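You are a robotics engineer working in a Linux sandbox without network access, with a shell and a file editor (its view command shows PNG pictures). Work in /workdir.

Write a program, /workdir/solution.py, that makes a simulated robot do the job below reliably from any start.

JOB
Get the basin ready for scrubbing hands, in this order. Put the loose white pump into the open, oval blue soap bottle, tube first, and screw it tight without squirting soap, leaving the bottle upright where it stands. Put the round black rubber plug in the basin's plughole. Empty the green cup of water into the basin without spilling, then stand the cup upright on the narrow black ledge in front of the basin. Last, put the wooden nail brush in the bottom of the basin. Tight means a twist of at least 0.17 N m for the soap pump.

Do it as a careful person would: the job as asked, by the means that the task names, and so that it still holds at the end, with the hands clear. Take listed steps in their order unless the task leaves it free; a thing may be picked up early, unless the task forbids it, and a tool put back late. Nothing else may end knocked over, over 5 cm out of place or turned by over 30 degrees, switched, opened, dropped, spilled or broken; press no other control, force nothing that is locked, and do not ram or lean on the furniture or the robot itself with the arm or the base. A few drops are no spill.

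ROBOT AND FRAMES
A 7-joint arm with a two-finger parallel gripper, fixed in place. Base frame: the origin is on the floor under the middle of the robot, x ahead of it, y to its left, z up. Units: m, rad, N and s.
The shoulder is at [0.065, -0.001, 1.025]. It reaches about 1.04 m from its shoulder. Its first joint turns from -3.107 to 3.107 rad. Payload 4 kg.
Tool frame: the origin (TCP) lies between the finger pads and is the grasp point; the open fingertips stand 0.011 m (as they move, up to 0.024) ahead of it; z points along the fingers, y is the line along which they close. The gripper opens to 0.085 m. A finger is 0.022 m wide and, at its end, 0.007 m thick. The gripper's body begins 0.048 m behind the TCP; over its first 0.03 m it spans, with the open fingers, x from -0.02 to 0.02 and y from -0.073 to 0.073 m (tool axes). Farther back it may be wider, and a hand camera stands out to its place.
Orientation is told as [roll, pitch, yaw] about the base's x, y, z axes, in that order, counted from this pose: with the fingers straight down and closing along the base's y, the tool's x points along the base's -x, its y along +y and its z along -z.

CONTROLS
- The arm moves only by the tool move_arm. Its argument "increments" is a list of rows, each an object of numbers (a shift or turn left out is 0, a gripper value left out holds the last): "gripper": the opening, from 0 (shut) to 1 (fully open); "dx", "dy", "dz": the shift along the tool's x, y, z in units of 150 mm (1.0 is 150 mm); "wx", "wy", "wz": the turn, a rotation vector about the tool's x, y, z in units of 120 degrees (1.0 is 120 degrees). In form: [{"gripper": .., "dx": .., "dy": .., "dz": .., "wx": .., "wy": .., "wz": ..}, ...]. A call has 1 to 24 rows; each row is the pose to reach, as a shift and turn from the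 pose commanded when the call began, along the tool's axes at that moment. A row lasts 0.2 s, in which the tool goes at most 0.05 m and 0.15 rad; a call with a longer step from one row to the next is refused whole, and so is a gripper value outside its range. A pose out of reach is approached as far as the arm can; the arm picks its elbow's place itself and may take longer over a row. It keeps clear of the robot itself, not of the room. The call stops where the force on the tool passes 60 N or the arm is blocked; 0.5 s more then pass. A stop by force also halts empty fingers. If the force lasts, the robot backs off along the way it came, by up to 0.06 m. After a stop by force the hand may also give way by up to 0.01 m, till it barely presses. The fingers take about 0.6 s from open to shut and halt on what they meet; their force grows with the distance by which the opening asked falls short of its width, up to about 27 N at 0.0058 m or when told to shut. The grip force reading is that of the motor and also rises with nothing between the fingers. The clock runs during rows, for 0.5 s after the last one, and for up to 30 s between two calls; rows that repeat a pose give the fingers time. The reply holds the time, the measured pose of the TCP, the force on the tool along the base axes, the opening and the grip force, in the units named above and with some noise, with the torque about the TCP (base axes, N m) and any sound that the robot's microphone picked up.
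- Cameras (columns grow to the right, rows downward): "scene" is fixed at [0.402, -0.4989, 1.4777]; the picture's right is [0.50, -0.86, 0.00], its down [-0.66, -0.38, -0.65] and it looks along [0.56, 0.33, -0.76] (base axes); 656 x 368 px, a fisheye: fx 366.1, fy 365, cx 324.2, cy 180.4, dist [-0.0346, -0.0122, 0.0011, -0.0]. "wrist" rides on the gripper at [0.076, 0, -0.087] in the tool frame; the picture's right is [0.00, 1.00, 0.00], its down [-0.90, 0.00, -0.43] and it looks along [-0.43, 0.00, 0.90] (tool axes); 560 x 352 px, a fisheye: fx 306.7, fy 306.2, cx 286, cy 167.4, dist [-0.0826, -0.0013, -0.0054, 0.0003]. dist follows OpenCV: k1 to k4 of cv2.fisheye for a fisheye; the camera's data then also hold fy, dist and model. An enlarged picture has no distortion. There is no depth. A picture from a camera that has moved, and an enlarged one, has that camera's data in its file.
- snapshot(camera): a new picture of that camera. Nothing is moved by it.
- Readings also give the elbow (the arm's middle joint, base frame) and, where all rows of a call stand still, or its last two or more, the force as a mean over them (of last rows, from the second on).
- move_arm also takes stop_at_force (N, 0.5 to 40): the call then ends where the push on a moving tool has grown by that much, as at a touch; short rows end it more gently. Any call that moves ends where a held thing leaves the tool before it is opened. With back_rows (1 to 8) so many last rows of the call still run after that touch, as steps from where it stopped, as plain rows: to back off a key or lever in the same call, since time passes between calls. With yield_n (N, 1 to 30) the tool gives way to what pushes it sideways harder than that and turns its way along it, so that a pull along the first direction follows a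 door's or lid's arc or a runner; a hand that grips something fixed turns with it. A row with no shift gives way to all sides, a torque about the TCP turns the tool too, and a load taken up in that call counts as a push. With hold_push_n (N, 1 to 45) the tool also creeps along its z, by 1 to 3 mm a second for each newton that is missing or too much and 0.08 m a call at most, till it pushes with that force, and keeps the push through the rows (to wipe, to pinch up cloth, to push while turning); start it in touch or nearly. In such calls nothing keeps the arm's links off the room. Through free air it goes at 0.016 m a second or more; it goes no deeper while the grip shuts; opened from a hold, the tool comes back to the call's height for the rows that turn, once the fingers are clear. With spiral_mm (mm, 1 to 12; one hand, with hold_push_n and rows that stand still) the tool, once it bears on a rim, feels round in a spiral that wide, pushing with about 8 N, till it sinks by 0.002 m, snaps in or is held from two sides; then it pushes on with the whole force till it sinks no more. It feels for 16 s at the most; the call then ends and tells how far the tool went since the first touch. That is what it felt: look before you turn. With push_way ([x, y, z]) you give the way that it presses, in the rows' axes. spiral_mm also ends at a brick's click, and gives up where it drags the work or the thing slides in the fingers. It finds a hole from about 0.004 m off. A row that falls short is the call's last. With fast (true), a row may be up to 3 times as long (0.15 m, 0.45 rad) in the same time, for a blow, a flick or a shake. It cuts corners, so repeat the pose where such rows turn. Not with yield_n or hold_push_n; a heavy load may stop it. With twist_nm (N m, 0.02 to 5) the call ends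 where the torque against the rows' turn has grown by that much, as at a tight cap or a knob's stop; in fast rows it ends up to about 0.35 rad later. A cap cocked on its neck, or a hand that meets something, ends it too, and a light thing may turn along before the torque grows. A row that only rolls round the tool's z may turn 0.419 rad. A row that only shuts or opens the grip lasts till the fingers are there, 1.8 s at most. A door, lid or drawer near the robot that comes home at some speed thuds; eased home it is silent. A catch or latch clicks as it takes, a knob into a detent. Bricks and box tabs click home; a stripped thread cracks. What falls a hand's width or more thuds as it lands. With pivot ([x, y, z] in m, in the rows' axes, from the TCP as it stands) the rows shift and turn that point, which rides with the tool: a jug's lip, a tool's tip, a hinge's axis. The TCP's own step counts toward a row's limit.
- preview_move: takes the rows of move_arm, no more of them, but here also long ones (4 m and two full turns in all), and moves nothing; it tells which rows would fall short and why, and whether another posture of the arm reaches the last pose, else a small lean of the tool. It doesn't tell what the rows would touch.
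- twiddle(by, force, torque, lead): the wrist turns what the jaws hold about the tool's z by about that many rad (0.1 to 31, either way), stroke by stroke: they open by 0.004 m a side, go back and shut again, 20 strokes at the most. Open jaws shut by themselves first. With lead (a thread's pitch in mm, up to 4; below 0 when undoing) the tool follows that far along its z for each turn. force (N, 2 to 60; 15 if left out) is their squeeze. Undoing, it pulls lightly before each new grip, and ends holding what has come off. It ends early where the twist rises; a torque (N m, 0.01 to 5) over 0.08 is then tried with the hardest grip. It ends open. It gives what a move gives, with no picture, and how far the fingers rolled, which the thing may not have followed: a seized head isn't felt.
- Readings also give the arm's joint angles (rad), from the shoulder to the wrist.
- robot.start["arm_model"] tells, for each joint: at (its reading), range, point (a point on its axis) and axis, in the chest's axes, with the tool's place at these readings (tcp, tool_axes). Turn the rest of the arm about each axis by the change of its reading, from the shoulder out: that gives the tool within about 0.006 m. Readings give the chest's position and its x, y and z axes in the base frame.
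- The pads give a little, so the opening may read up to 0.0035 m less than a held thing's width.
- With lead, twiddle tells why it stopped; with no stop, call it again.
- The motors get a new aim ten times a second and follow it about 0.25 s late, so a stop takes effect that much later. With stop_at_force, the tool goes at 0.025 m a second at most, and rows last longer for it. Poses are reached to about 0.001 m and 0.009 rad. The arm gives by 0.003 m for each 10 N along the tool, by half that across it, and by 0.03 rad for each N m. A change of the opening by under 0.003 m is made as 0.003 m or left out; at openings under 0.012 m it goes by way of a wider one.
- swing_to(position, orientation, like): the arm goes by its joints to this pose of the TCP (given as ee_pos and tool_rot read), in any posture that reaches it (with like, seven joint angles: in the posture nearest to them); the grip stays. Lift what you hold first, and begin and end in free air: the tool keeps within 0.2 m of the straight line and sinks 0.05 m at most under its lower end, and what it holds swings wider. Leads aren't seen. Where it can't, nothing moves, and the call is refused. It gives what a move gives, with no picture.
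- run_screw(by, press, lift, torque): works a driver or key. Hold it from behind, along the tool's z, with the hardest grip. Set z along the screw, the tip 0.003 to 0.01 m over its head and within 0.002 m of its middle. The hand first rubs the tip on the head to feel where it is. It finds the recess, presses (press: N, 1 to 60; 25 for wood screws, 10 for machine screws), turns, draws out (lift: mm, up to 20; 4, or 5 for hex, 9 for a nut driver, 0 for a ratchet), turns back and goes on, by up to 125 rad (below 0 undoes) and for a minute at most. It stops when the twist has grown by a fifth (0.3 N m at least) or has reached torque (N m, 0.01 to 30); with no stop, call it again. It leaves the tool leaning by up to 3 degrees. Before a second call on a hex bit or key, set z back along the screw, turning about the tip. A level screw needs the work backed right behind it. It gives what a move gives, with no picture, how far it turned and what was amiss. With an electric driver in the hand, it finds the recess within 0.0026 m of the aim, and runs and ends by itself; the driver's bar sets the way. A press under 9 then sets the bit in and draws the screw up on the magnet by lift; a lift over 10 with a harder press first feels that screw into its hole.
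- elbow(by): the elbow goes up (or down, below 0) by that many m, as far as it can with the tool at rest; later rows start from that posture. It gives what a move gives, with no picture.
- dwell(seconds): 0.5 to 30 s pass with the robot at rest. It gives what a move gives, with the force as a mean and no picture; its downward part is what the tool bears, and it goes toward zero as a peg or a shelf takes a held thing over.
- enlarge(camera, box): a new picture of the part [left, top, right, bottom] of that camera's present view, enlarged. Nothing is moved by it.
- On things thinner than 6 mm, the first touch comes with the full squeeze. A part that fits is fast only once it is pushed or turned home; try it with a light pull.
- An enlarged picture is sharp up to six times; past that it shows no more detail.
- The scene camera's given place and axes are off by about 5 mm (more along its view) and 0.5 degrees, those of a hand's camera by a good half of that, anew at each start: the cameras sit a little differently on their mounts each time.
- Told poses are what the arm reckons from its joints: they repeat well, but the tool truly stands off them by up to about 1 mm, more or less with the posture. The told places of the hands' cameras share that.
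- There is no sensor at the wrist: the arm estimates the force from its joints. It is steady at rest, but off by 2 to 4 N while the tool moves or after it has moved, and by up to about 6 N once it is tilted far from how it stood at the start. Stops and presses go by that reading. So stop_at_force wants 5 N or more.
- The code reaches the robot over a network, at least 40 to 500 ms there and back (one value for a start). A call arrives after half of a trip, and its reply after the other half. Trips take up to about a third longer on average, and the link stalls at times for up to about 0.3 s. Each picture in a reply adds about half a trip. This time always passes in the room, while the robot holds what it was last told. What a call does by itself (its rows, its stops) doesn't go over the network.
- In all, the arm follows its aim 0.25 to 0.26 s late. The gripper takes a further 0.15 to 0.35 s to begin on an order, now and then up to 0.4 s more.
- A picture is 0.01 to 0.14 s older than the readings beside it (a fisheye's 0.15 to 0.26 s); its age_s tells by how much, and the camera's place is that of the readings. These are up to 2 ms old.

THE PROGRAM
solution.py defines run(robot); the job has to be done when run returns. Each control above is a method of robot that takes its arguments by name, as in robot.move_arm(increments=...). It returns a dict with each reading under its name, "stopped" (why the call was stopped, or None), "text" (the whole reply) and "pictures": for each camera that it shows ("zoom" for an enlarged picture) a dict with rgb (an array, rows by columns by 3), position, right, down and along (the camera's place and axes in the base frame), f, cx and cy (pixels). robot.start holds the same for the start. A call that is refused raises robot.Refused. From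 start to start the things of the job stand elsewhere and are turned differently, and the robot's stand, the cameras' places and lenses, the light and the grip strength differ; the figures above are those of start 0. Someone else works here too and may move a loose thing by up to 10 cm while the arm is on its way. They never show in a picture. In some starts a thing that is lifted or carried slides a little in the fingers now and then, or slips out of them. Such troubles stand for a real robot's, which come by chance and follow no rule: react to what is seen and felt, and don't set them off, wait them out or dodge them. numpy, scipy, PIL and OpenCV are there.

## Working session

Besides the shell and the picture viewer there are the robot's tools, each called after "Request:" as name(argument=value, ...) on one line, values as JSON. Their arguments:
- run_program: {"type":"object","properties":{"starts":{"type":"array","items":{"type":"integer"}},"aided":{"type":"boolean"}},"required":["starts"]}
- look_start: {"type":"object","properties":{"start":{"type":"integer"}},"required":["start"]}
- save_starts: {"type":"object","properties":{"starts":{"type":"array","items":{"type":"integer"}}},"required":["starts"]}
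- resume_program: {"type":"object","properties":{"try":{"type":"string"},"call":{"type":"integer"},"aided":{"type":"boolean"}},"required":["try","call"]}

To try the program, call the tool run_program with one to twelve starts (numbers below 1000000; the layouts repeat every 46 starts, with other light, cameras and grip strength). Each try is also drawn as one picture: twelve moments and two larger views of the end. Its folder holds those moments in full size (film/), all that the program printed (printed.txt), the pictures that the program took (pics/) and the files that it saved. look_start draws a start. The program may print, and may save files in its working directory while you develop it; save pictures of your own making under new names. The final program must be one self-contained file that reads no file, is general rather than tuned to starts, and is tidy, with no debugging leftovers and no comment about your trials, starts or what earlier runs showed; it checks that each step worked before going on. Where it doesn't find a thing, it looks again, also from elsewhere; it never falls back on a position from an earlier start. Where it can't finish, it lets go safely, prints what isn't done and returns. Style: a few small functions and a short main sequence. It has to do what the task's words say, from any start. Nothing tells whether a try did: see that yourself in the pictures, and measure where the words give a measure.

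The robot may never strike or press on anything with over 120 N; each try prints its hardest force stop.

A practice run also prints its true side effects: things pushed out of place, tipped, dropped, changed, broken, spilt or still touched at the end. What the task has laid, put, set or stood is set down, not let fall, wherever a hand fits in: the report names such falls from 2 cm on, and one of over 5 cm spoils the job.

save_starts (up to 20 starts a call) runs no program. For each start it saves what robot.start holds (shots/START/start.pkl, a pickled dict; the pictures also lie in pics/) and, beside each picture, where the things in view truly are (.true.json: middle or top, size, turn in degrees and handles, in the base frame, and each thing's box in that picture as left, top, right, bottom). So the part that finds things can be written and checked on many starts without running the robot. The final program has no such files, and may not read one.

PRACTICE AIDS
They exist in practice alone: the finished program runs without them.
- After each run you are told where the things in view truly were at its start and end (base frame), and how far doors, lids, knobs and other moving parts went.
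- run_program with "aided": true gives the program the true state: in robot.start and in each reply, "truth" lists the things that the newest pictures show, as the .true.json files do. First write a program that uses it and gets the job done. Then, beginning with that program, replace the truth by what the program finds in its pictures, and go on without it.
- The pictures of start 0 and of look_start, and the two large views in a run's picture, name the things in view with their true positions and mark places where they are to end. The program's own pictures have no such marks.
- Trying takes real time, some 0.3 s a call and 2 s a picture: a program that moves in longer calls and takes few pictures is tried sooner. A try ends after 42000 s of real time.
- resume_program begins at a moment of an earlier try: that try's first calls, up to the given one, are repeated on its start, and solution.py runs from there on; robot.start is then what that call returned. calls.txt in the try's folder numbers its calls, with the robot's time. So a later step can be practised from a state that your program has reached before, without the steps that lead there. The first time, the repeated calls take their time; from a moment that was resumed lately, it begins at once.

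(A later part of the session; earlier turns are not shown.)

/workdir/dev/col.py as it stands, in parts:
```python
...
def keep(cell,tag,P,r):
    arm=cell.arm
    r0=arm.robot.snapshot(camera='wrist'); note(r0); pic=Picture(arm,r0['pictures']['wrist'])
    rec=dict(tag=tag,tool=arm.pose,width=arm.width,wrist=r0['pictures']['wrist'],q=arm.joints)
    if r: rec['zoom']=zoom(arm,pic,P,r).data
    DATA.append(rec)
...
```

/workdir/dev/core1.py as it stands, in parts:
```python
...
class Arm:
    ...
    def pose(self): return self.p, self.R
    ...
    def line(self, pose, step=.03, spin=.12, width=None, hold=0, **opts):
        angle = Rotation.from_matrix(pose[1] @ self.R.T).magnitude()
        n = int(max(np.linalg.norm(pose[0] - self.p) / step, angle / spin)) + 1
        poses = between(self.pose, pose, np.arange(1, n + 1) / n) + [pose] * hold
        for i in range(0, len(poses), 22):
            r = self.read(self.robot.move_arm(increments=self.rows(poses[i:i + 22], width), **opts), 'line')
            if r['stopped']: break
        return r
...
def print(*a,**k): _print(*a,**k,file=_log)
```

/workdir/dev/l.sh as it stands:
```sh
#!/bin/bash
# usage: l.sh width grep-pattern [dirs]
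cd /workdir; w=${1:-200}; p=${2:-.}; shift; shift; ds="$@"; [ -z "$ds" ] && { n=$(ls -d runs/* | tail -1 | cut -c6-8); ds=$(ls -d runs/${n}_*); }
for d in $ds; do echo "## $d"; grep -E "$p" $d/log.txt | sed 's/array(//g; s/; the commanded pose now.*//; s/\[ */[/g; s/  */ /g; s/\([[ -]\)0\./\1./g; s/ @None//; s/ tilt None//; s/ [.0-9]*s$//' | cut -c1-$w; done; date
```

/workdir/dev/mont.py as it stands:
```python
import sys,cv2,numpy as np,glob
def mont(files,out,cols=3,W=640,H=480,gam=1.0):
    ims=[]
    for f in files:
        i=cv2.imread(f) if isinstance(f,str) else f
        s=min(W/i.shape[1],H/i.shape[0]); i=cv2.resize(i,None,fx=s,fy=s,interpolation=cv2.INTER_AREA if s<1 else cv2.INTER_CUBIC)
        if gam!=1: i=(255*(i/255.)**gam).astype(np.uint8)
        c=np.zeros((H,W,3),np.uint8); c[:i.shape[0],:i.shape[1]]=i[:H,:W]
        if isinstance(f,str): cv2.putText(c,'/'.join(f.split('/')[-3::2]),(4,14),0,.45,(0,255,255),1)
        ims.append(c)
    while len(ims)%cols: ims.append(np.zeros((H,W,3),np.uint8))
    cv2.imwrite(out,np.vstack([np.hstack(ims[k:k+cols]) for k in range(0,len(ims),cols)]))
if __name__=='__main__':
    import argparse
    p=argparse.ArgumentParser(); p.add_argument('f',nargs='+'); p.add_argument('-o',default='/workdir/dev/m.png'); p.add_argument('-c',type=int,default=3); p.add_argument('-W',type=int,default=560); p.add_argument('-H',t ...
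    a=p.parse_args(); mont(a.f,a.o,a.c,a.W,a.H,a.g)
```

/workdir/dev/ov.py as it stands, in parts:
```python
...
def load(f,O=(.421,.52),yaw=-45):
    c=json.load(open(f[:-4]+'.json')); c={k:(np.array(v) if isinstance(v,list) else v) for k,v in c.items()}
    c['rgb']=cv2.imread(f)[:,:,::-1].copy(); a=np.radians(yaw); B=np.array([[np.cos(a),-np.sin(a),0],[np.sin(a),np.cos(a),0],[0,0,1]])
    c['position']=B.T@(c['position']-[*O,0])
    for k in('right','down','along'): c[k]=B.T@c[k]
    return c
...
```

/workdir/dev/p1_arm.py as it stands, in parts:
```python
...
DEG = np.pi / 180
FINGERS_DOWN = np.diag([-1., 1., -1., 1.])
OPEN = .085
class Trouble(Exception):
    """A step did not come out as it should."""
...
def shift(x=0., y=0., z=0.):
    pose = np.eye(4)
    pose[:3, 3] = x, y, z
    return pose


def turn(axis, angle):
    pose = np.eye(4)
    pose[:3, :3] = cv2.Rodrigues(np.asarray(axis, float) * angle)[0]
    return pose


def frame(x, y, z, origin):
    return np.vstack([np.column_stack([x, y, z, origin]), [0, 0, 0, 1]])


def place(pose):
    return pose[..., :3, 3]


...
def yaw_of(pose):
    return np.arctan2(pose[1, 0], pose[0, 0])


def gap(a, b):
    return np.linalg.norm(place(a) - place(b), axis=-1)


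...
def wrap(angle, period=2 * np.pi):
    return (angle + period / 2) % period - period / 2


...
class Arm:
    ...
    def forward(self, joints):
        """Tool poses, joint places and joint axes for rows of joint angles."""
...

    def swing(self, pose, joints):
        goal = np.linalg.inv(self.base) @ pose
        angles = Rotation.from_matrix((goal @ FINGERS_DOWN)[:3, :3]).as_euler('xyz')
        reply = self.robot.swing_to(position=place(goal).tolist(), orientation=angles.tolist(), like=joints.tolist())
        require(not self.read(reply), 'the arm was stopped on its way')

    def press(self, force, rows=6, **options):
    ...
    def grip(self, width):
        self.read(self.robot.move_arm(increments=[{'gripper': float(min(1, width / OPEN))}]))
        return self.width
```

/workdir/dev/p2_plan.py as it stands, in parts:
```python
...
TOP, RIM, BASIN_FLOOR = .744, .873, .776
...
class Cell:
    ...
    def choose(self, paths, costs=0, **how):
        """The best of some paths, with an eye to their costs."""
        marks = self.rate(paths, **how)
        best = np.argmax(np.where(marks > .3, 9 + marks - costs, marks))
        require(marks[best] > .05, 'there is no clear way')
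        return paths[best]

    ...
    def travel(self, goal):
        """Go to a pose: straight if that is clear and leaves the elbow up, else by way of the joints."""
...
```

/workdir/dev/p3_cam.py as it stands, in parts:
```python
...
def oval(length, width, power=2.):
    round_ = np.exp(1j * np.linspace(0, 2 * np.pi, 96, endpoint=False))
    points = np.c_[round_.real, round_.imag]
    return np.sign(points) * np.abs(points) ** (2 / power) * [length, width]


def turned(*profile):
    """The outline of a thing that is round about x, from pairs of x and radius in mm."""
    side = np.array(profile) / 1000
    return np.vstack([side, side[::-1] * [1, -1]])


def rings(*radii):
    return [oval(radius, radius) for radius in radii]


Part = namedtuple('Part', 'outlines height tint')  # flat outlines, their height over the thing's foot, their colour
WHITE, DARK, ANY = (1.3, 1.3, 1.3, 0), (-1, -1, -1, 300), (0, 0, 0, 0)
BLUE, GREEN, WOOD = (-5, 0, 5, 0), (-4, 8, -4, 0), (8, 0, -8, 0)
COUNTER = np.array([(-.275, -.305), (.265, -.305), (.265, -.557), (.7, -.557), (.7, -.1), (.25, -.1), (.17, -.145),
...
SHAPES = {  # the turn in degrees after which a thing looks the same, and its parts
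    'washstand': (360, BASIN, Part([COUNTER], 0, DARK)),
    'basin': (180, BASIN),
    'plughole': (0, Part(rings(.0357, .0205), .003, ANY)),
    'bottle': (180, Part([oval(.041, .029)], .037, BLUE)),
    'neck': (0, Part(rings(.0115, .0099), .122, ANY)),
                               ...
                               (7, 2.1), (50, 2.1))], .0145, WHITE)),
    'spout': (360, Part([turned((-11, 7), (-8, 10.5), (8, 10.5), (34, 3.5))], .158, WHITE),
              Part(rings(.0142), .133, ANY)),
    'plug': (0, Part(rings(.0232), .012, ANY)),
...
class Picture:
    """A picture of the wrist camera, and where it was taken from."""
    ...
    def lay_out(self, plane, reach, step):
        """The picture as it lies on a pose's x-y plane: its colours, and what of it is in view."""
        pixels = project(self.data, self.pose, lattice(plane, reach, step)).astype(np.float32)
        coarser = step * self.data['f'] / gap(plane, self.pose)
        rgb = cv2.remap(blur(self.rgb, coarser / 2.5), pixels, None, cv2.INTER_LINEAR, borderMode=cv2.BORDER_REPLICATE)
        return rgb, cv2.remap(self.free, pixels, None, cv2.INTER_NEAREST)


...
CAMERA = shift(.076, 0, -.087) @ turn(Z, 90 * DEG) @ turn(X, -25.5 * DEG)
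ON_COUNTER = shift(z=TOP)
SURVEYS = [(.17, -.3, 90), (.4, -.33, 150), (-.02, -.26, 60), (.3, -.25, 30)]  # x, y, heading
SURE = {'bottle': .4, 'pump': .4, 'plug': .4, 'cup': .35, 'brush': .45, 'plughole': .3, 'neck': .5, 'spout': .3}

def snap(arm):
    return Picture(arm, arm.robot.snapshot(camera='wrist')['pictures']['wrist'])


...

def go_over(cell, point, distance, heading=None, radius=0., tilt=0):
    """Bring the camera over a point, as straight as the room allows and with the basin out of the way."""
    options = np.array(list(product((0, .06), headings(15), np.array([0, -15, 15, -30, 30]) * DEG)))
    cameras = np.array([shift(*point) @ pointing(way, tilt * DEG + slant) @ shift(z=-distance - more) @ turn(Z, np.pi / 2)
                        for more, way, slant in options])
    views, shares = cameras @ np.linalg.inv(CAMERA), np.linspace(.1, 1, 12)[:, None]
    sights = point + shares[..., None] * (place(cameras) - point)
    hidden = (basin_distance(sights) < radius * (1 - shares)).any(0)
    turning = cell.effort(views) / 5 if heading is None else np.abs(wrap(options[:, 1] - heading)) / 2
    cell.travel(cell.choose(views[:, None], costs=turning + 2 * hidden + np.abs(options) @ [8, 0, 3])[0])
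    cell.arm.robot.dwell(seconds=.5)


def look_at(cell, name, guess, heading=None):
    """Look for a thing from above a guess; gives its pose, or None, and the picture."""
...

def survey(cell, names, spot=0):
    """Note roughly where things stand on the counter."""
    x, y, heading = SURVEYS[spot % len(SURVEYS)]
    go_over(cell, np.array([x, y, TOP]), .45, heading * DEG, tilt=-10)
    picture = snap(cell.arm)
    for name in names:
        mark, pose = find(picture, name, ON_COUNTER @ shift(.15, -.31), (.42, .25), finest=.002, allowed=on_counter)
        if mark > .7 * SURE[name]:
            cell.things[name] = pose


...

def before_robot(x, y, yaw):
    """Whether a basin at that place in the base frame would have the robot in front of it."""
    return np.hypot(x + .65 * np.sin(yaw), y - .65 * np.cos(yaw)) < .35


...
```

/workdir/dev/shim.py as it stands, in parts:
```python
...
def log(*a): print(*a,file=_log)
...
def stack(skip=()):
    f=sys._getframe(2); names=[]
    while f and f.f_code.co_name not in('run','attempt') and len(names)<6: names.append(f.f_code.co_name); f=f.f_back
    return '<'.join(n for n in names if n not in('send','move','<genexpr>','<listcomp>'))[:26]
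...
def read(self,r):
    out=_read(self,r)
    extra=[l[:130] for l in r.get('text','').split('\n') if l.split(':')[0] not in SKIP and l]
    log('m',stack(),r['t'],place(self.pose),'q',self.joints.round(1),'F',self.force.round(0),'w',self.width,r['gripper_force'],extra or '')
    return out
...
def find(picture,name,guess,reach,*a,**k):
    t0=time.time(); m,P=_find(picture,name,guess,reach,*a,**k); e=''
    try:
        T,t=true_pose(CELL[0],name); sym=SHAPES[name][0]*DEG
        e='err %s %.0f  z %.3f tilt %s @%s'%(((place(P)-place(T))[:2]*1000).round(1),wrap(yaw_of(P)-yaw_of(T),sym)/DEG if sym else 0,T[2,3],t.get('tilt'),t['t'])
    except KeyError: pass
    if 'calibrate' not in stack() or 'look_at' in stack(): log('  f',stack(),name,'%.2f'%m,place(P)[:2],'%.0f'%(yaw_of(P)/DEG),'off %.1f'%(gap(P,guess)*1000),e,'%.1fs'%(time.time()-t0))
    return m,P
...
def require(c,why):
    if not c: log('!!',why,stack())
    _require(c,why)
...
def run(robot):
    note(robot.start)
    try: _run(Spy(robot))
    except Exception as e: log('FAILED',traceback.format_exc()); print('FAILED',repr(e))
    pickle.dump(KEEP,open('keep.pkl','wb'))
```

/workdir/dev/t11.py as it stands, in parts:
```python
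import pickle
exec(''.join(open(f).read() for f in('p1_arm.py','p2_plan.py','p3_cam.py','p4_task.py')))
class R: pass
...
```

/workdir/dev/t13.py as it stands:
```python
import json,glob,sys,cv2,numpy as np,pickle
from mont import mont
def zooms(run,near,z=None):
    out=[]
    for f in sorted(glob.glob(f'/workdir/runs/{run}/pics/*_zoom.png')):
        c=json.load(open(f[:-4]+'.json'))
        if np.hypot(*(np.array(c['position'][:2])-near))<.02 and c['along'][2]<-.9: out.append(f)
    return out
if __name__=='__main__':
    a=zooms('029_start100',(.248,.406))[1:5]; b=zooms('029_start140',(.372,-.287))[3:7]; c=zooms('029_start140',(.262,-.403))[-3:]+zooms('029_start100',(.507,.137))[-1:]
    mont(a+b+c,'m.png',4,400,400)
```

```bash
cd /workdir/dev && df -h /workdir | tail -1; du -sh ../runs; cat > lib.py <<'EOF'
import json,glob,re,pickle,sys,cv2,numpy as np,types
src=''.join(open(f'/workdir/dev/{p}.py').read() for p in('p1_arm','p2_plan','p3_cam','p4_task'))
exec(compile(src,'sol','exec'))
from mont import mont
np.set_printoptions(precision=4,suppress=True,linewidth=200)
def loadpic(f):
    d=json.load(open(f[:-4]+'.json')); d['rgb']=cv2.imread(f)[:,:,::-1].copy(); return d
def mkpic(d,base,mount,width=.085):
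    cam=base@frame(d['right'],d['down'],d['along'],d['position'])
    arm=types.SimpleNamespace(base=base,mount=mount,width=width,pose=cam@np.linalg.inv(CAMERA))
    return Picture(arm,d)
def show(rgb): return np.ascontiguousarray(np.clip(rgb,0,255).astype(np.uint8)[:,:,::-1])
EOF
cat > t14.py <<'EOF'
from lib import *
from t13 import zooms
outs=[]
for run,near in(('029_start100',(.248,.406)),('029_start140',(.372,-.287))):
    K=pickle.load(open(f'/workdir/runs/{run}/keep.pkl','rb'))[0]
    L=[l for l in open(f'/workdir/runs/{run}/log.txt') if l.startswith('  f') and ' spout ' in l]
    Zs=zooms(run,near); print(len(L),len(Zs))
    for f in Zs:
        p=mkpic(loadpic(f),K['base'],K['mount'],.045)
        m,P=find(p,'spout',shift(*p.pose[:2,3],TOP),.012,finest=.0002)
        best=None
        for l in L:
            n=[float(x) for x in re.findall(r'-?\d+\.?\d*',l.split(' spout ')[1])]
            d=np.hypot(n[1]-P[0,3],n[2]-P[1,3])*1000+abs(wrap(n[3]*DEG-yaw_of(P)))/DEG
            if best is None or d<best[0]: best=(d,n)
        d,n=best
        print(f,round(m,2),round(d,1),n)
        if d<4:
            T=shift(n[1]-n[5]/1000,n[2]-n[6]/1000,TOP)@turn(Z,(n[3]-n[7])*DEG)
            rgb,_=p.lay_out(T@shift(z=.158+n[8]-.815),(230,230),.0002)
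            im=show(rgb)
            for k in range(-4,5):
                cv2.line(im,(230+50*k,225),(230+50*k,235),(0,0,255)); cv2.line(im,(225,230+50*k),(235,230+50*k),(0,0,255))
            for o in SHAPES['spout'][1].outlines: cv2.polylines(im,[np.round(o/.0002+230).astype(np.int32)],True,(0,255,0),1)
            outs.append(im)
mont(outs[:12],'m.png',4,400,400)
EOF
python3 t14.py
```

```text
/dev/vda        252G  2.1G   80G   3% /
625M	../runs
7 10
/workdir/runs/029_start100/pics/032_zoom.png 0.33 36.4 [0.49, 0.0038, -0.2555, 38.0, 2.2, -0.1, -0.2, -0.0, 0.813, 0.0, 1.1]
/workdir/runs/029_start100/pics/078_zoom.png 0.52 0.1 [0.52, 0.012, -0.253, -36.0, 3.9, 0.3, -2.6, 0.0, 0.817, 0.0, 1.1]
/workdir/runs/029_start100/pics/103_zoom.png 0.51 1.6 [0.54, 0.0095, -0.2535, -167.0, 2.1, -2.9, -1.1, -2.0, 0.816, 0.0, 1.3]
/workdir/runs/029_start100/pics/111_zoom.png 0.54 0.6 [0.54, 0.0095, -0.2535, -167.0, 2.1, -2.9, -1.1, -2.0, 0.816, 0.0, 1.3]
/workdir/runs/029_start100/pics/135_zoom.png 0.51 0.5 [0.51, 0.0093, -0.2535, 64.0, 2.0, 0.4, 1.1, 0.0, 0.815, 0.0, 1.2]
/workdir/runs/029_start100/pics/159_zoom.png 0.44 0.6 [0.43, 0.0091, -0.2545, -68.0, 2.1, 0.3, -1.3, -2.0, 0.814, 0.0, 1.1]
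/workdir/runs/029_start100/pics/179_zoom.png 0.47 5.4 [0.57, 0.0071, -0.2544, 166.0, 0.9, -1.7, 0.2, 2.0, 0.813, 0.0, 1.1]
/workdir/runs/029_start100/pics/187_zoom.png 0.57 0.3 [0.57, 0.0071, -0.2544, 166.0, 0.9, -1.7, 0.2, 2.0, 0.813, 0.0, 1.1]
/workdir/runs/029_start100/pics/210_zoom.png 0.49 0.7 [0.49, 0.0038, -0.2555, 38.0, 2.2, -0.1, -0.2, -0.0, 0.813, 0.0, 1.1]
/workdir/runs/029_start100/pics/227_zoom.png 0.52 0.5 [0.52, 0.001, -0.2546, 158.0, 2.0, -2.9, 0.7, 0.0, 0.813, 0.0, 1.1]
7 10
/workdir/runs/029_start140/pics/031_zoom.png 0.3 34.0 [0.51, 0.003, -0.2491, 131.0, 2.3, -2.6, -1.4, -2.0, 0.813, 0.0, 1.1]
/workdir/runs/029_start140/pics/074_zoom.png 0.29 34.2 [0.51, 0.003, -0.2491, 131.0, 2.3, -2.6, -1.4, -2.0, 0.813, 0.0, 1.1]
/workdir/runs/029_start140/pics/122_zoom.png 0.52 2.1 [0.54, 0.0136, -0.2488, -36.0, 0.9, 0.9, -1.2, -2.0, 0.817, 0.0, 1.1]
/workdir/runs/029_start140/pics/129_zoom.png 0.54 0.8 [0.54, 0.0136, -0.2488, -36.0, 0.9, 0.9, -1.2, -2.0, 0.817, 0.0, 1.1]
/workdir/runs/029_start140/pics/152_zoom.png 0.5 0.7 [0.5, 0.0107, -0.2472, -164.0, 1.3, -2.0, -0.9, 0.0, 0.816, 0.0, 1.1]
/workdir/runs/029_start140/pics/178_zoom.png 0.5 0.0 [0.5, 0.0084, -0.2488, 66.0, 1.9, -1.5, 0.3, 0.0, 0.815, 0.0, 1.1]
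/workdir/runs/029_start140/pics/203_zoom.png 0.41 0.1 [0.41, 0.0089, -0.2514, -66.0, 2.6, 0.4, -2.3, -3.0, 0.814, 0.0, 1.2]
/workdir/runs/029_start140/pics/224_zoom.png 0.54 0.3 [0.54, 0.008, -0.2495, 169.0, 0.7, -1.9, 1.0, 2.0, 0.813, 0.0, 1.1]
/workdir/runs/029_start140/pics/246_zoom.png 0.49 0.1 [0.49, 0.0058, -0.25, 39.0, 0.9, -0.5, -0.2, -1.0, 0.813, 0.0, 1.1]
/workdir/runs/029_start140/pics/260_zoom.png 0.51 0.3 [0.51, 0.003, -0.2491, 131.0, 2.3, -2.6, -1.4, -2.0, 0.813, 0.0, 1.1]
```

View /workdir/dev/m.png

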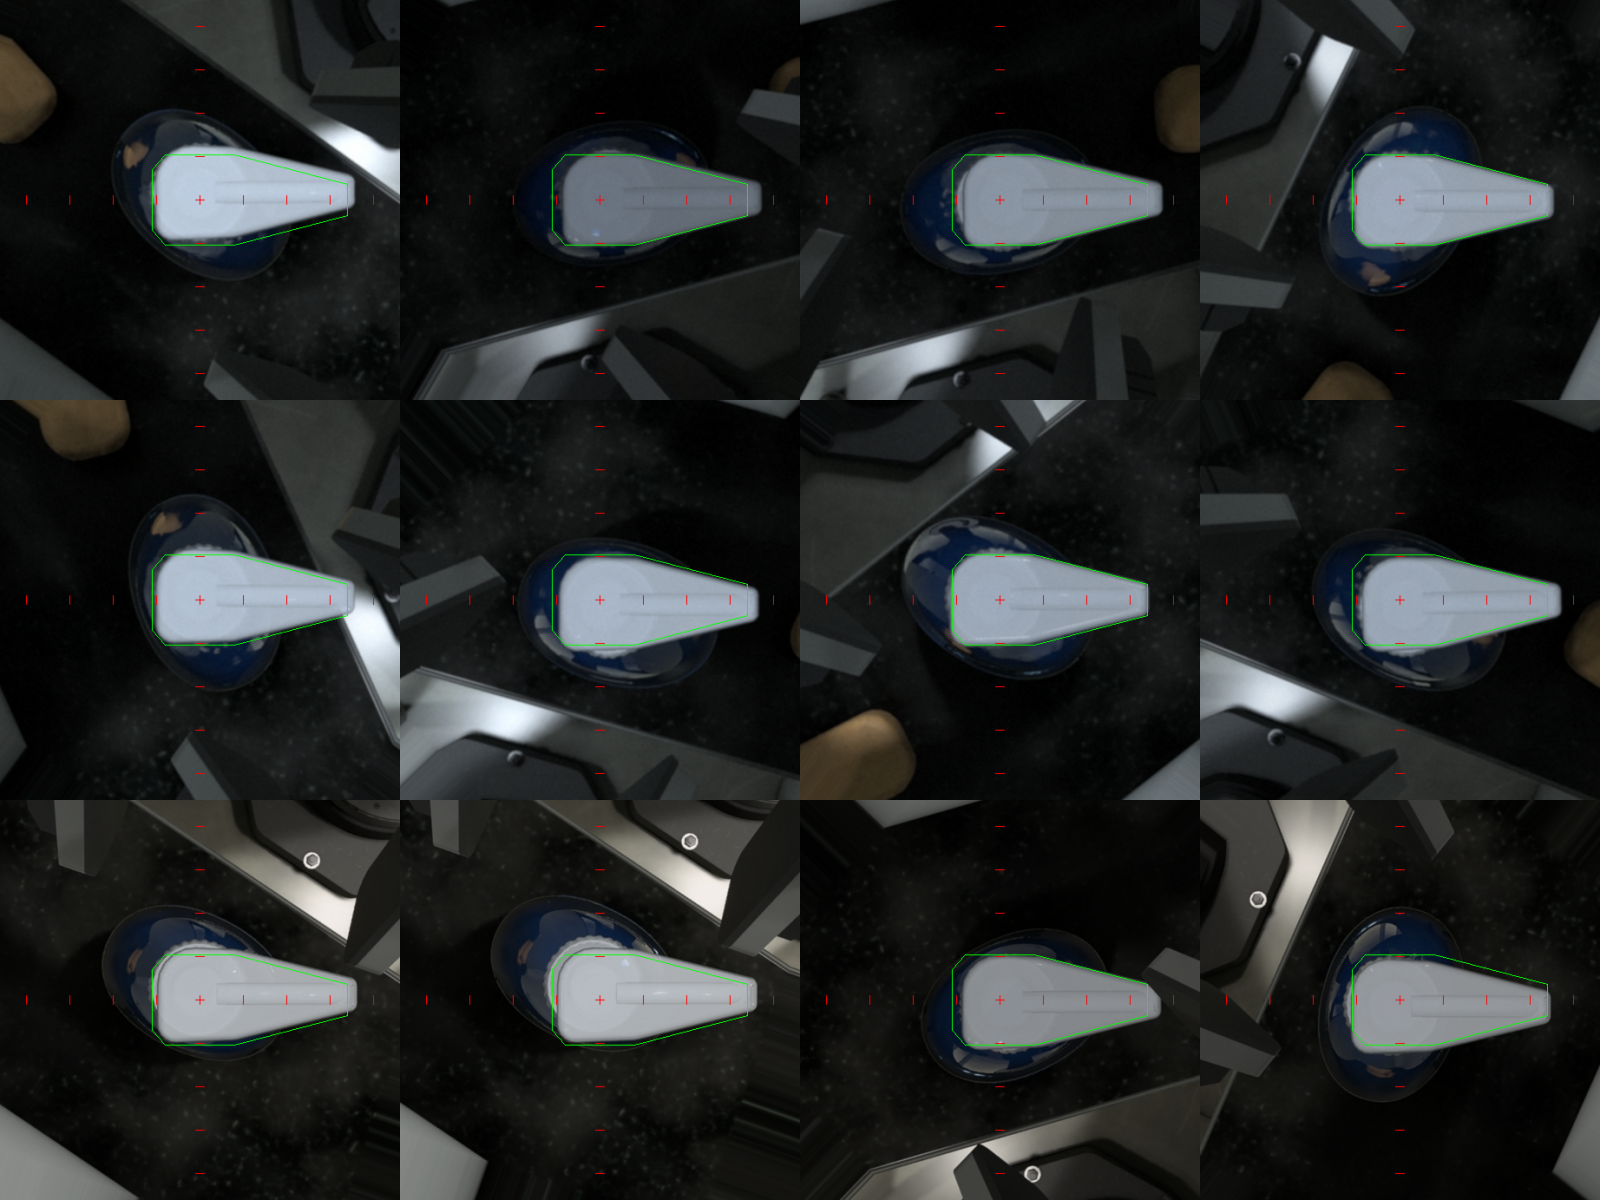

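```bash
cd /workdir/dev && cat > t15.py <<'EOF'
from lib import *
from t13 import zooms
import lib
data=[]
for run,near in(('029_start100',(.248,.406)),('029_start140',(.372,-.287))):
    K=pickle.load(open(f'/workdir/runs/{run}/keep.pkl','rb'))[0]
    L=[l for l in open(f'/workdir/runs/{run}/log.txt') if l.startswith('  f') and ' bottle ' in l and 'look_at' in l]
    Zs=zooms(run,near); print(len(L),len(Zs))
    for f,l in zip(Zs,L):
        n=[float(x) for x in re.findall(r'-?\d+\.?\d*',l.split(' bottle ')[1])]
        T=shift(n[1]-n[5]/1000,n[2]-n[6]/1000,TOP)@turn(Z,(n[3]-n[7])*DEG)
        data.append((mkpic(loadpic(f),K['base'],K['mount'],.045),T,n[7]))
pickle.dump([(d[0].data,d[0].pose,d[0].free,d[1]) for d in data],open('bottle.pkl','wb'))
def test(name,parts,finest=.0002):
    SHAPES['x']=(180,*parts); R=[]
    for p,T,_ in data:
        m,P=find(p,'x',shift(*place(T)),.01,finest=finest); R.append((m,gap(P,T)*1000,wrap(yaw_of(P)-yaw_of(T),np.pi)/DEG))
    R=np.array(R); print(name,'mark %.2f..%.2f'%(R[:,0].min(),R[:,0].max()),'pos %.1f'%R[:,1].max(),R[:,2].round(0).astype(int))
test('now',[Part([oval(.041,.029)],.037,BLUE)])
test('edges',[Part([oval(.041,.029)],.037,ANY)])
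for a,b,pw in[(.040,.029,2),(.042,.029,2),(.041,.028,2),(.042,.028,2),(.043,.029,2),(.043,.030,2),(.041,.029,2.3),(.041,.028,2.3),(.040,.027,2)]:
    test(f'{a} {b} {pw}',[Part([oval(a,b,pw)],.037,BLUE)])
outs=[]
for p,T,_ in data[::2][:8]:
    rgb,_=p.lay_out(T@shift(z=.037),(200,200),.0003); im=show(255*(rgb/255)**.5)
    cv2.polylines(im,[np.round(oval(.041,.029)/.0003+200).astype(np.int32)[::1]],True,(0,255,0),1); outs.append(im)
mont(outs,'m.png',4,400,400)
EOF
python3 t15.py
```

```text
10 10
10 10
now mark 0.38..0.67 pos 3.1 [  6  -4   4  -8  -8  -7  -4   5   5   6   6  -6 -10  -7  -7  -8  -7  -3   6   6]
edges mark 0.40..0.84 pos 15.2 [  6  -4   4  -8  -8  -2  -4 -54   5   6   6   6 -19  -7  -7  -8  -7 -42   6   6]
0.04 0.029 2 mark 0.39..0.62 pos 3.7 [  2   8  -8  -8   6   7  -4   9   7   8   3   3 -10  -8  -8  -1  -2   1   2   0]
0.042 0.029 2 mark 0.36..0.66 pos 2.7 [  1   2  -5   0  -2   0   5   2   2   0   1  -3 -10  -3  -2  -3   0   1   2   0]
0.041 0.028 2 mark 0.40..0.63 pos 3.8 [ 1  2  0  1 -9  0  0  8 -1 -1 -4 -4 -3 -5  0  0  0 -3  0 -2]
0.042 0.028 2 mark 0.38..0.60 pos 3.5 [ 1  0  0  0  0 -2  0  0 -1 -3  3  1 -3 -3  0  1  1  0 -1  0]
0.043 0.029 2 mark 0.29..0.62 pos 6.8 [  0   2   4   0   1   1   2   0   2   3  -3   8 -23  -7   0  -3 -10   1  -1   1]
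0.043 0.03 2 mark 0.25..0.68 pos 5.6 [  1   0   0   0   0   0   0   0  -1   0   0   0 -10   1   1   0  -2 -16  -3  -3]
0.041 0.029 2.3 mark 0.32..0.72 pos 6.7 [ 10   0   0   0   0   0   0   0  -1   0   0   0 -20   1   1   0   0   0  -1  -2]
0.041 0.028 2.3 mark 0.38..0.65 pos 3.9 [  6   2  -3  -5  -3  -2  -4   2   2   1   8   8 -10   0   0  -1   0  -2   0   1]
0.04 0.027 2 mark 0.35..0.60 pos 4.8 [-2  2 -7  1  2  4 -2  3  4  1  1 -3 -3 -3 -3 -3 -3  6  7  2]
```

View /workdir/dev/m.png

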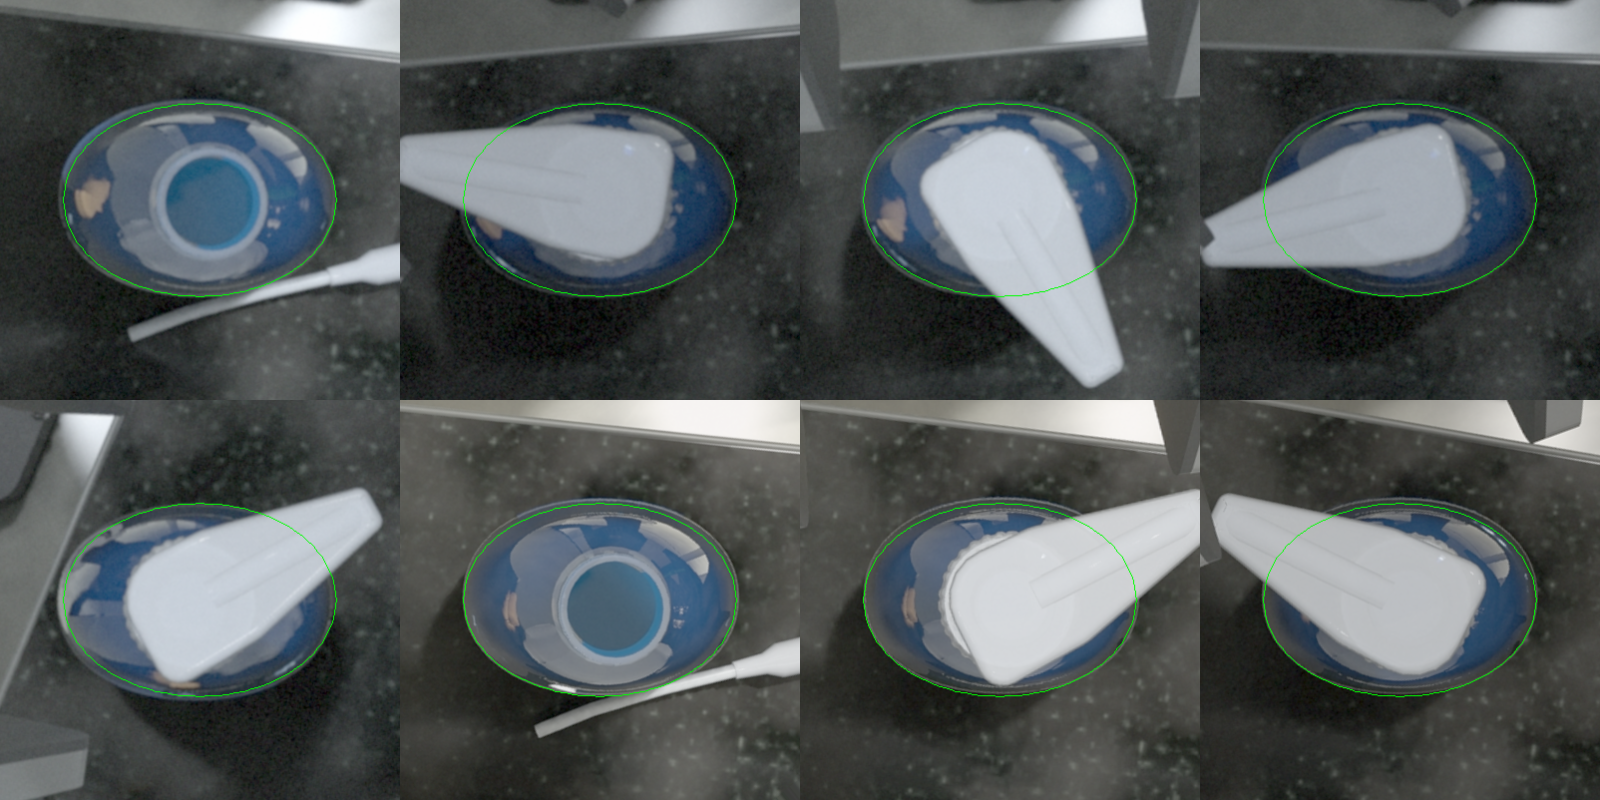

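```bash
cd /workdir/dev && sed -i '/^test(/d; /^for a,b,pw/,$d' t15.py && cat >> t15.py <<'EOF'
for fin in(.0002,.0005,.001):
  print(fin)
  for a,b,pw in[(.042,.030,2),(.0425,.030,2),(.042,.0295,2),(.042,.028,2),(.0415,.0285,2)]:
    test(f'{a} {b} {pw}',[Part([oval(a,b,pw)],.037,BLUE)],fin)
EOF
python3 t15.py
```

```text
10 10
10 10
0.0002
0.042 0.03 2 mark 0.37..0.76 pos 3.2 [  0   2  -2  -2  -2   0   0   0   0   0  -1  -1 -10   0   0  -1   1  -2   0   0]
0.0425 0.03 2 mark 0.37..0.74 pos 3.0 [  1   0   0   0   0   0   0   0  -1   0   0   0 -10   0   0   0  -7   1  -1   0]
0.042 0.0295 2 mark 0.36..0.72 pos 2.6 [ -2   3  -3  -3  -3   2   3   3   0   0  -1  -1 -10  -3  -2  -3   0  -3   0   2]
0.042 0.028 2 mark 0.38..0.60 pos 3.5 [ 1  0  0  0  0 -2  0  0 -1 -3  3  1 -3 -3  0  1  1  0 -1  0]
0.0415 0.0285 2 mark 0.36..0.65 pos 3.4 [  4   0  -2  -3   0   0  -1   5  -1   4  -1  -1 -10  -5   1   0   0  -1   3   0]
0.0005
0.042 0.03 2 mark 0.37..0.76 pos 3.2 [  0   2  -2  -2  -2   0   0   0   0   0  -1  -1 -10   0   0  -1   1  -2   0   0]
0.0425 0.03 2 mark 0.37..0.74 pos 3.0 [  1   0   0   0   0   0   0   0  -1   0   0   0 -10   0   0   0  -7   1  -1   0]
0.042 0.0295 2 mark 0.36..0.72 pos 2.6 [ -2   3  -3  -3  -3   2   3   3   0   0  -1  -1 -10  -3  -2  -3   0  -3   0   2]
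0.042 0.028 2 mark 0.38..0.60 pos 3.5 [ 1  0  0  0  0 -2  0  0 -1 -3  3  1 -3 -3  0  1  1  0 -1  0]
0.0415 0.0285 2 mark 0.36..0.65 pos 3.4 [  4   0  -2  -3   0   0  -1   5  -1   4  -1  -1 -10  -5   1   0   0  -1   3   0]
0.001
0.042 0.03 2 mark 0.33..0.71 pos 3.7 [ -2   2  -2  -2  -2  -2   2   2   2   0   3   3 -14  -2  -2   0   1  -5  -1   1]
0.0425 0.03 2 mark 0.34..0.70 pos 3.7 [  4   2  -2  -2  -2  -2  -1   2  -1   0   3   3 -14  -2   1   0 -11   1  -1   1]
0.042 0.0295 2 mark 0.34..0.70 pos 3.3 [ -2   2  -2  -5  -2   1   2   2   2   0   3  -3 -14  -2  -2  -3  -2  -5   2   4]
0.042 0.028 2 mark 0.39..0.64 pos 3.9 [ 1 -1 -2  1  1 -2 -1 -1 -1 -3  3  3 -8 -8  1  0 -2 -2 -1 -2]
0.0415 0.0285 2 mark 0.34..0.65 pos 3.9 [  4  -1  -2  -2   1  -5  -1   8  -1   6  -6  -6 -14  -8   1  -3  -2  -2   5  -2]
```

```bash
cd /workdir/dev && ./l.sh 200 . runs/029_start100 | tail -32; cat ../runs/029_start100/printed.txt; ./l.sh 200 . runs/029_start140 | sed -n '44,62p'
```

```text
m reach<travel<take<empty_cu 712.9 [.3283 -.247 .9154] q [1. .8 . 1.7 .9 1.4 -2.5] F [. 1. .] w .0848 .1 
m grip<take<empty_cup 713.7 [.3282 -.2471 .9153] q [1. .8 . 1.7 .9 1.4 -2.5] F [. 1. .] w .0852 .1 
 f still_there<take<empty_cup cup .73 [.3826 -.2612] 0 off .8 err [-.3 -.3] 0 z .794 tilt 0
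m take<empty_cup 716.8 [.3283 -.2462 .8548] q [1. .9 . 1.7 .9 1.3 -2.6] F [-. . -1.] w .0848 .0 
 f still_there<take<empty_cup cup .71 [.3826 -.2605] 0 off 1.1 err [-.3 .5] 0 z .794 tilt 0
m take<empty_cup 718.7 [.3516 -.2537 .838 ] q [.9 .9 .1 1.7 .9 1.2 -2.6] F [-1. . -1.] w .0852 .1 
 f still_there<take<empty_cup cup .77 [.3818 -.2605] 0 off .8 err [-1.1 .5] 0 z .794 tilt 0
m take<empty_cup 720.7 [.3753 -.2592 .8206] q [.9 .9 .1 1.7 .9 1.1 -2.6] F [-1. -1. -.] w .0848 .1 
m grip<take<empty_cup 722.4 [.3751 -.2588 .8209] q [.9 .9 .1 1.7 .9 1.1 -2.6] F [-2. -1. 2.] w .07 31.6 
 H cup in tool [.6 -.6 .8] world [1.1 .3 -. ] tilt 0 expected 0 @ None None
m reach<empty_cup 724.9 [.3758 -.2606 .9808] q [.9 .6 . 1.7 .9 1.4 -2.3] F [1. -. -1.] w .07 32.0 
 H cup in tool [.8 -.2 .9] world [1.3 -.1 .1] tilt 0 expected 0 @ None None
m empty_cup 728.3 [.1619 -.1533 .9804] q [1.2 .6 -.1 1.8 1.2 1.2 -2.3] F [-1. -2. -1.] w .07 32.2 
m empty_cup 731.1 [.0139 -.0794 .9269] q [1.3 .7 -.2 1.8 1.5 1. -2.3] F [-1. -2. -1.] w .07 32.0 
 H cup in tool [1.7 . .7] world [.8 1.4 1. ] tilt 0 expected 0 @ None None
m empty_cup 733.2 [.009 -.0819 .9513] q [.9 .6 -.5 1.7 1. .7 -1.8] F [-2. -1. .] w .07 31.7 
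m empty_cup 737.2 [.0151 -.0793 .9736] q [.4 .7 -.9 1.4 .4 .8 -1.2] F [-. . -1.] w .07 32.2 
m empty_cup 741.0 [.0281 -.0715 .9903] q [.2 1. -1.1 1.2 .2 1.1 -1.1] F [-. -. -1.] w .07 31.5 
m empty_cup 744.8 [.0471 -.0594 .9995] q [.2 1.3 -1.2 .9 -. 1.4 -1. ] F [. 2. -1.] w .07 32.0 
 H cup in tool [.9 -.7 .5] world [-.3 1. -.6] tilt 112 expected 68 @ None None
m empty_cup 751.5 [.0137 -.0799 .9808] q [1.3 .6 -.2 1.7 1.4 1. -2.1] F [-2. -1. -1.] w .07 31.8 
m reach<travel<bring<empty_c 752.5 [.0203 -.0798 1.0401] q [1.3 .5 -.2 1.7 1.3 1. -1.9] F [-2. -1. -.] w .07 31.7 
m press<free_hand 753.8 [.0198 -.0797 1.0388] q [1.3 .5 -.2 1.7 1.3 1. -1.9] F [-2. -1. .] w .07 31.8 
m grip<free_hand 754.6 [.0198 -.0799 1.0388] q [1.3 .5 -.2 1.7 1.3 1. -1.9] F [-2. -1. -.] w .07 31.5 
m free_hand 755.5 [.0199 -.0798 1.0603] q [1.3 .5 -.2 1.6 1.3 1. -1.9] F [-2. -1. -1.] w .07 31.3 
m swing<travel<free_hand 757.8 [.3757 -.2591 .9707] q [.9 .6 . 1.7 .9 1.4 -2.3] F [-. -. -2.] w .07 31.8 
m free_hand 763.9 [.3751 -.258 .836 ] q [.9 .9 .1 1.7 1. 1.2 -2.6] F [1. -. -3.] w .07 31.9 
m press<set_down<free_hand 766.3 [.3752 -.2575 .8207] q [.9 .9 .1 1.7 1. 1.2 -2.6] F [. -. 8.] w .07 31.7 
m press<set_down<free_hand 767.7 [.3753 -.2578 .8209] q [.9 .9 .1 1.7 1. 1.2 -2.6] F [. -. -1.] w .07 31.8 
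m grip<let_go<free_hand 768.9 [.3746 -.2576 .8204] q [.9 .9 .1 1.7 1. 1.2 -2.6] F [. -. -2.] w .0852 .0 
m let_go<free_hand 770.7 [.3506 -.2516 .9381] q [.9 .7 . 1.7 .9 1.4 -2.4] F [-1. 1. -2.] w .0852 .1 
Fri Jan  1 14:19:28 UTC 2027
empty_cup: it found no way there; nothing moved
empty_cup: it found no way there; nothing moved
empty_cup: it found no way there; nothing moved
empty_cup: it found no way there; nothing moved
Not done: empty the cup and stand it on the ledge; put the brush in the basin
 H pump in tool [-1.4 .7 . ] world [1.2 .3 -.9] tilt 90 expected 90 @ None None
m reach<travel<bring<insert_ 71.9 [.1086 -.2446 1.0396] q [-1.6 .4 -.3 1.6 -.6 1.3 2. ] F [. -. -1.] w .0278 32.4 
m press<free_hand 73.1 [.1084 -.2447 1.0381] q [-1.6 .4 -.3 1.6 -.6 1.3 2. ] F [-. . -1.] w .0278 32.0 
m grip<free_hand 73.8 [.1084 -.2447 1.0381] q [-1.6 .4 -.3 1.6 -.6 1.3 2. ] F [-. . -1.] w .0278 31.4 
m free_hand 74.8 [.1082 -.245 1.0601] q [-1.6 .4 -.3 1.6 -.6 1.4 2. ] F [1. 1. -2.] w .0278 32.3 
m reach<travel<free_hand 76.2 [.1069 -.2445 .9191] q [-1.6 .6 -.3 1.8 -.6 1.1 2.2] F [-2. . .] w .0278 32.1 
m free_hand 82.0 [.1075 -.2439 .7859] q [-1.6 .9 -.3 1.9 -.7 .8 2.4] F [-. . 1.] w .0278 31.3 
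m press<set_down<free_hand 84.4 [.1077 -.2439 .7701] q [-1.6 .9 -.3 1.9 -.7 .7 2.4] F [-. -2. 10.] w .0278 31.5 
m press<set_down<free_hand 85.8 [.1076 -.2438 .7701] q [-1.6 .9 -.3 1.9 -.7 .7 2.4] F [-1. -. .] w .0278 31.7 
m grip<let_go<free_hand 87.1 [.1076 -.2438 .7701] q [-1.6 .9 -.3 1.9 -.7 .7 2.4] F [-1. -. .] w .0529 .0 
m let_go<free_hand 88.9 [.1263 -.2515 .8939] q [-1.7 .6 -.3 1.8 -.6 1. 2.2] F [-1. -. -1.] w .0529 .1 
m swing<travel<go_over<surve 94.8 [.1701 -.272 1.083 ] q [-1.2 .1 . 1.7 -.1 1.1 .5] F [-. -1. -1.] w .0529 .0 
 f survey bottle .59 [.0014 -.2502] 0 off 160.2 err [-11.3 -2.6] 6 z .805 tilt 0
 f survey pump .74 [.0659 -.2291] 159 off 116.7 err [-1.1 -. ] -2 z .758 tilt 90
 f survey plug 1.28 [.1858 -.1805] 0 off 134.4 err [-.9 -2.1] 0 z .763 tilt 0
 f survey cup .29 [-.1383 -.2036] 0 off 307.3 err [-461.4 254. ] 0 z .794 tilt 0
 f survey brush .76 [-.1868 -.2057] 54 off 352.6 err [-.8 -1.2] 2 z .761 tilt 0
m reach<travel<go_over<look_ 101.2 [.0169 -.2773 .943 ] q [-1.1 .1 -.2 2.2 -.5 .5 1.1] F [. -1. .] w .0529 .1 
 f look_at<locate<locate_top< bottle .66 [.0115 -.2491] -12 off 10.2 err [-1.1 -1.4] -6 z .805 tilt 0
```

```bash
cd /workdir/dev && python3 - <<'EOF'
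import re
def sub(f,a,b):
    s=open(f).read(); assert s.count(a)==1,(f,a,s.count(a)); open(f,'w').write(s.replace(a,b))
sub('p1_arm.py','''    def swing(self, pose, joints):
        goal = np.linalg.inv(self.base) @ pose
        angles = Rotation.from_matrix((goal @ FINGERS_DOWN)[:3, :3]).as_euler('xyz')
        reply = self.robot.swing_to(position=place(goal).tolist(), orientation=angles.tolist(), like=joints.tolist())
        require(not self.read(reply), 'the arm was stopped on its way')
''','''    def swing(self, pose, joints, halvings=3):
        """Go to a pose by the joints, in parts if it is too far for one swing."""
        goal = np.linalg.inv(self.base) @ pose
        angles = Rotation.from_matrix((goal @ FINGERS_DOWN)[:3, :3]).as_euler('xyz').tolist()
        try:
            stopped = self.read(self.robot.swing_to(position=place(goal).tolist(), orientation=angles,
                                                    like=joints.tolist()))
            require(not stopped, 'the arm was stopped on its way')
        except self.robot.Refused:
            require(halvings, 'the arm finds no way to its place')
            halfway = (self.joints + joints) / 2
            self.swing(self.forward(halfway[None])[0][0], halfway, halvings - 1)
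            self.swing(pose, joints, halvings - 1)
''')
sub('p3_cam.py',"(-4, 8, -4, 0)","(-7, 10, -3, -50)")
sub('p3_cam.py',"oval(.041, .029)], .037","oval(.042, .03)], .037")
sub('p3_cam.py','''Part([turned((-11, 7), (-8, 10.5), (8, 10.5), (34, 3.5))], .158, WHITE),
              Part(rings(.0142), .133, ANY)),''','''Part([turned((-9.5, 7), (-8.5, 9.3), (-6.5, 10.3), (7, 10.7), (36.3, 3.7))], .158, WHITE)),''')
sub('p3_cam.py',"SURE = {'bottle': .4, 'pump': .4, 'plug': .4, 'cup': .35, 'brush': .45, 'plughole': .3, 'neck': .5, 'spout': .3}",
 "SURE = {'bottle': .33, 'pump': .45, 'plug': .5, 'cup': .35, 'brush': .45, 'plughole': .3, 'neck': .5, 'spout': .5}")
sub('p3_cam.py','''def go_over(cell, point, distance, heading=None, radius=0., tilt=0):''','''def go_over(cell, point, distance, heading=None, radius=0., tilt=0, opening=OPEN):''')
sub('p3_cam.py','''    cell.travel(cell.choose(views[:, None], costs=turning + 2 * hidden + np.abs(options) @ [8, 0, 3])[0])
    cell.arm.robot.dwell(seconds=.5)
''','''    cell.travel(cell.choose(views[:, None], costs=turning + 2 * hidden + np.abs(options) @ [8, 0, 3], width=OPEN)[0])
    cell.arm.grip(opening)
''')
s=open('p3_cam.py').read()
a=s.index('def survey('); b=s.index('def before_robot')
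s=s[:a]+'''def survey(cell, names, first=0):
    """Note roughly where things stand on the counter, looking from one place after another."""
    for x, y, heading in np.roll(SURVEYS, -first, axis=0):
        go_over(cell, np.array([x, y, TOP]), .45, heading * DEG, tilt=-10, opening=0)
        picture = snap(cell.arm)
        fits = {name: find(picture, name, ON_COUNTER @ shift(.15, -.31), (.42, .25), finest=.002, allowed=on_counter)
                for name in names}
        cell.things.update({name: pose for name, (mark, pose) in fits.items() if mark > SURE[name]})
        names = [name for name, (mark, _) in fits.items() if mark <= SURE[name]]
        if not names:
            break


def locate(cell, name):
    """Note exactly where a thing is, searching for it if need be; gives the picture that shows it."""
    for first in range(3):
        for _ in range(2 if name in cell.things else 0):
            guess = cell.things[name]
            pose, picture = look_at(cell, name, guess)
            if pose is None:
                break
            cell.things[name] = find(picture, 'ring', pose, 0)[1] if name == 'plug' else pose
            if gap(pose, guess) < .012:
                return picture
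        survey(cell, [name], first)
    raise Trouble(f'the {name} is nowhere to be seen')


'''+s[b:]
open('p3_cam.py','w').write(s)
sub('shim.py','''    except KeyError: pass
''','''    except KeyError: T=None
    if 'calibrate' not in stack() or 'look_at' in stack():
        if not FINDS or FINDS[-1]['id']!=id(picture) or not np.allclose(FINDS[-1]['pose'],picture.pose):
            FINDS.append(dict(id=id(picture),data=dict(picture.data,rgb=cv2.imencode('.jpg',picture.data['rgb'],[1,97,cv2.IMWRITE_JPEG_SAMPLING_FACTOR,cv2.IMWRITE_JPEG_SAMPLING_FACTOR_444])[1]),pose=picture.pose,free=cv2.imencode('.png',picture.free.astype(np.uint8))[1],finds=[],where=stack()))
        FINDS[-1]['finds'].append(dict(name=name,guess=guess,reach=reach,mark=m,found=P,true=T))
''')
sub('shim.py',"KEEP=[]","KEEP=[]; FINDS=[]")
sub('shim.py',"    pickle.dump(KEEP,open('keep.pkl','wb'))","    pickle.dump(KEEP,open('keep.pkl','wb')); pickle.dump(FINDS,open('finds.pkl','wb'))")
EOF
cat > t16.py <<'EOF'
from lib import *
outs=[]
for run in('029_start100','029_start140'):
    Ks=pickle.load(open(f'/workdir/runs/{run}/keep.pkl','rb'))
    print([k['name'] for k in Ks])
    P=[k for k in Ks if k['name']=='pump'][-4:]
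    outs+=[show(k['zoom']['rgb']) for k in P]
mont(outs,'m.png',4,400,400)
EOF
python3 t16.py
```

```text
['pump', 'pump', 'pump', 'pump', 'plug', 'plug', 'cup', 'cup', 'cup', 'cup', 'cup', 'cup', 'cup', 'cup', 'cup', 'cup', 'cup', 'cup', 'cup', 'cup', 'cup', 'cup']
['pump', 'pump', 'pump', 'pump', 'pump', 'pump', 'plug', 'plug', 'cup', 'cup', 'cup', 'cup', 'cup', 'cup', 'cup', 'cup', 'cup', 'cup', 'brush', 'brush']
```

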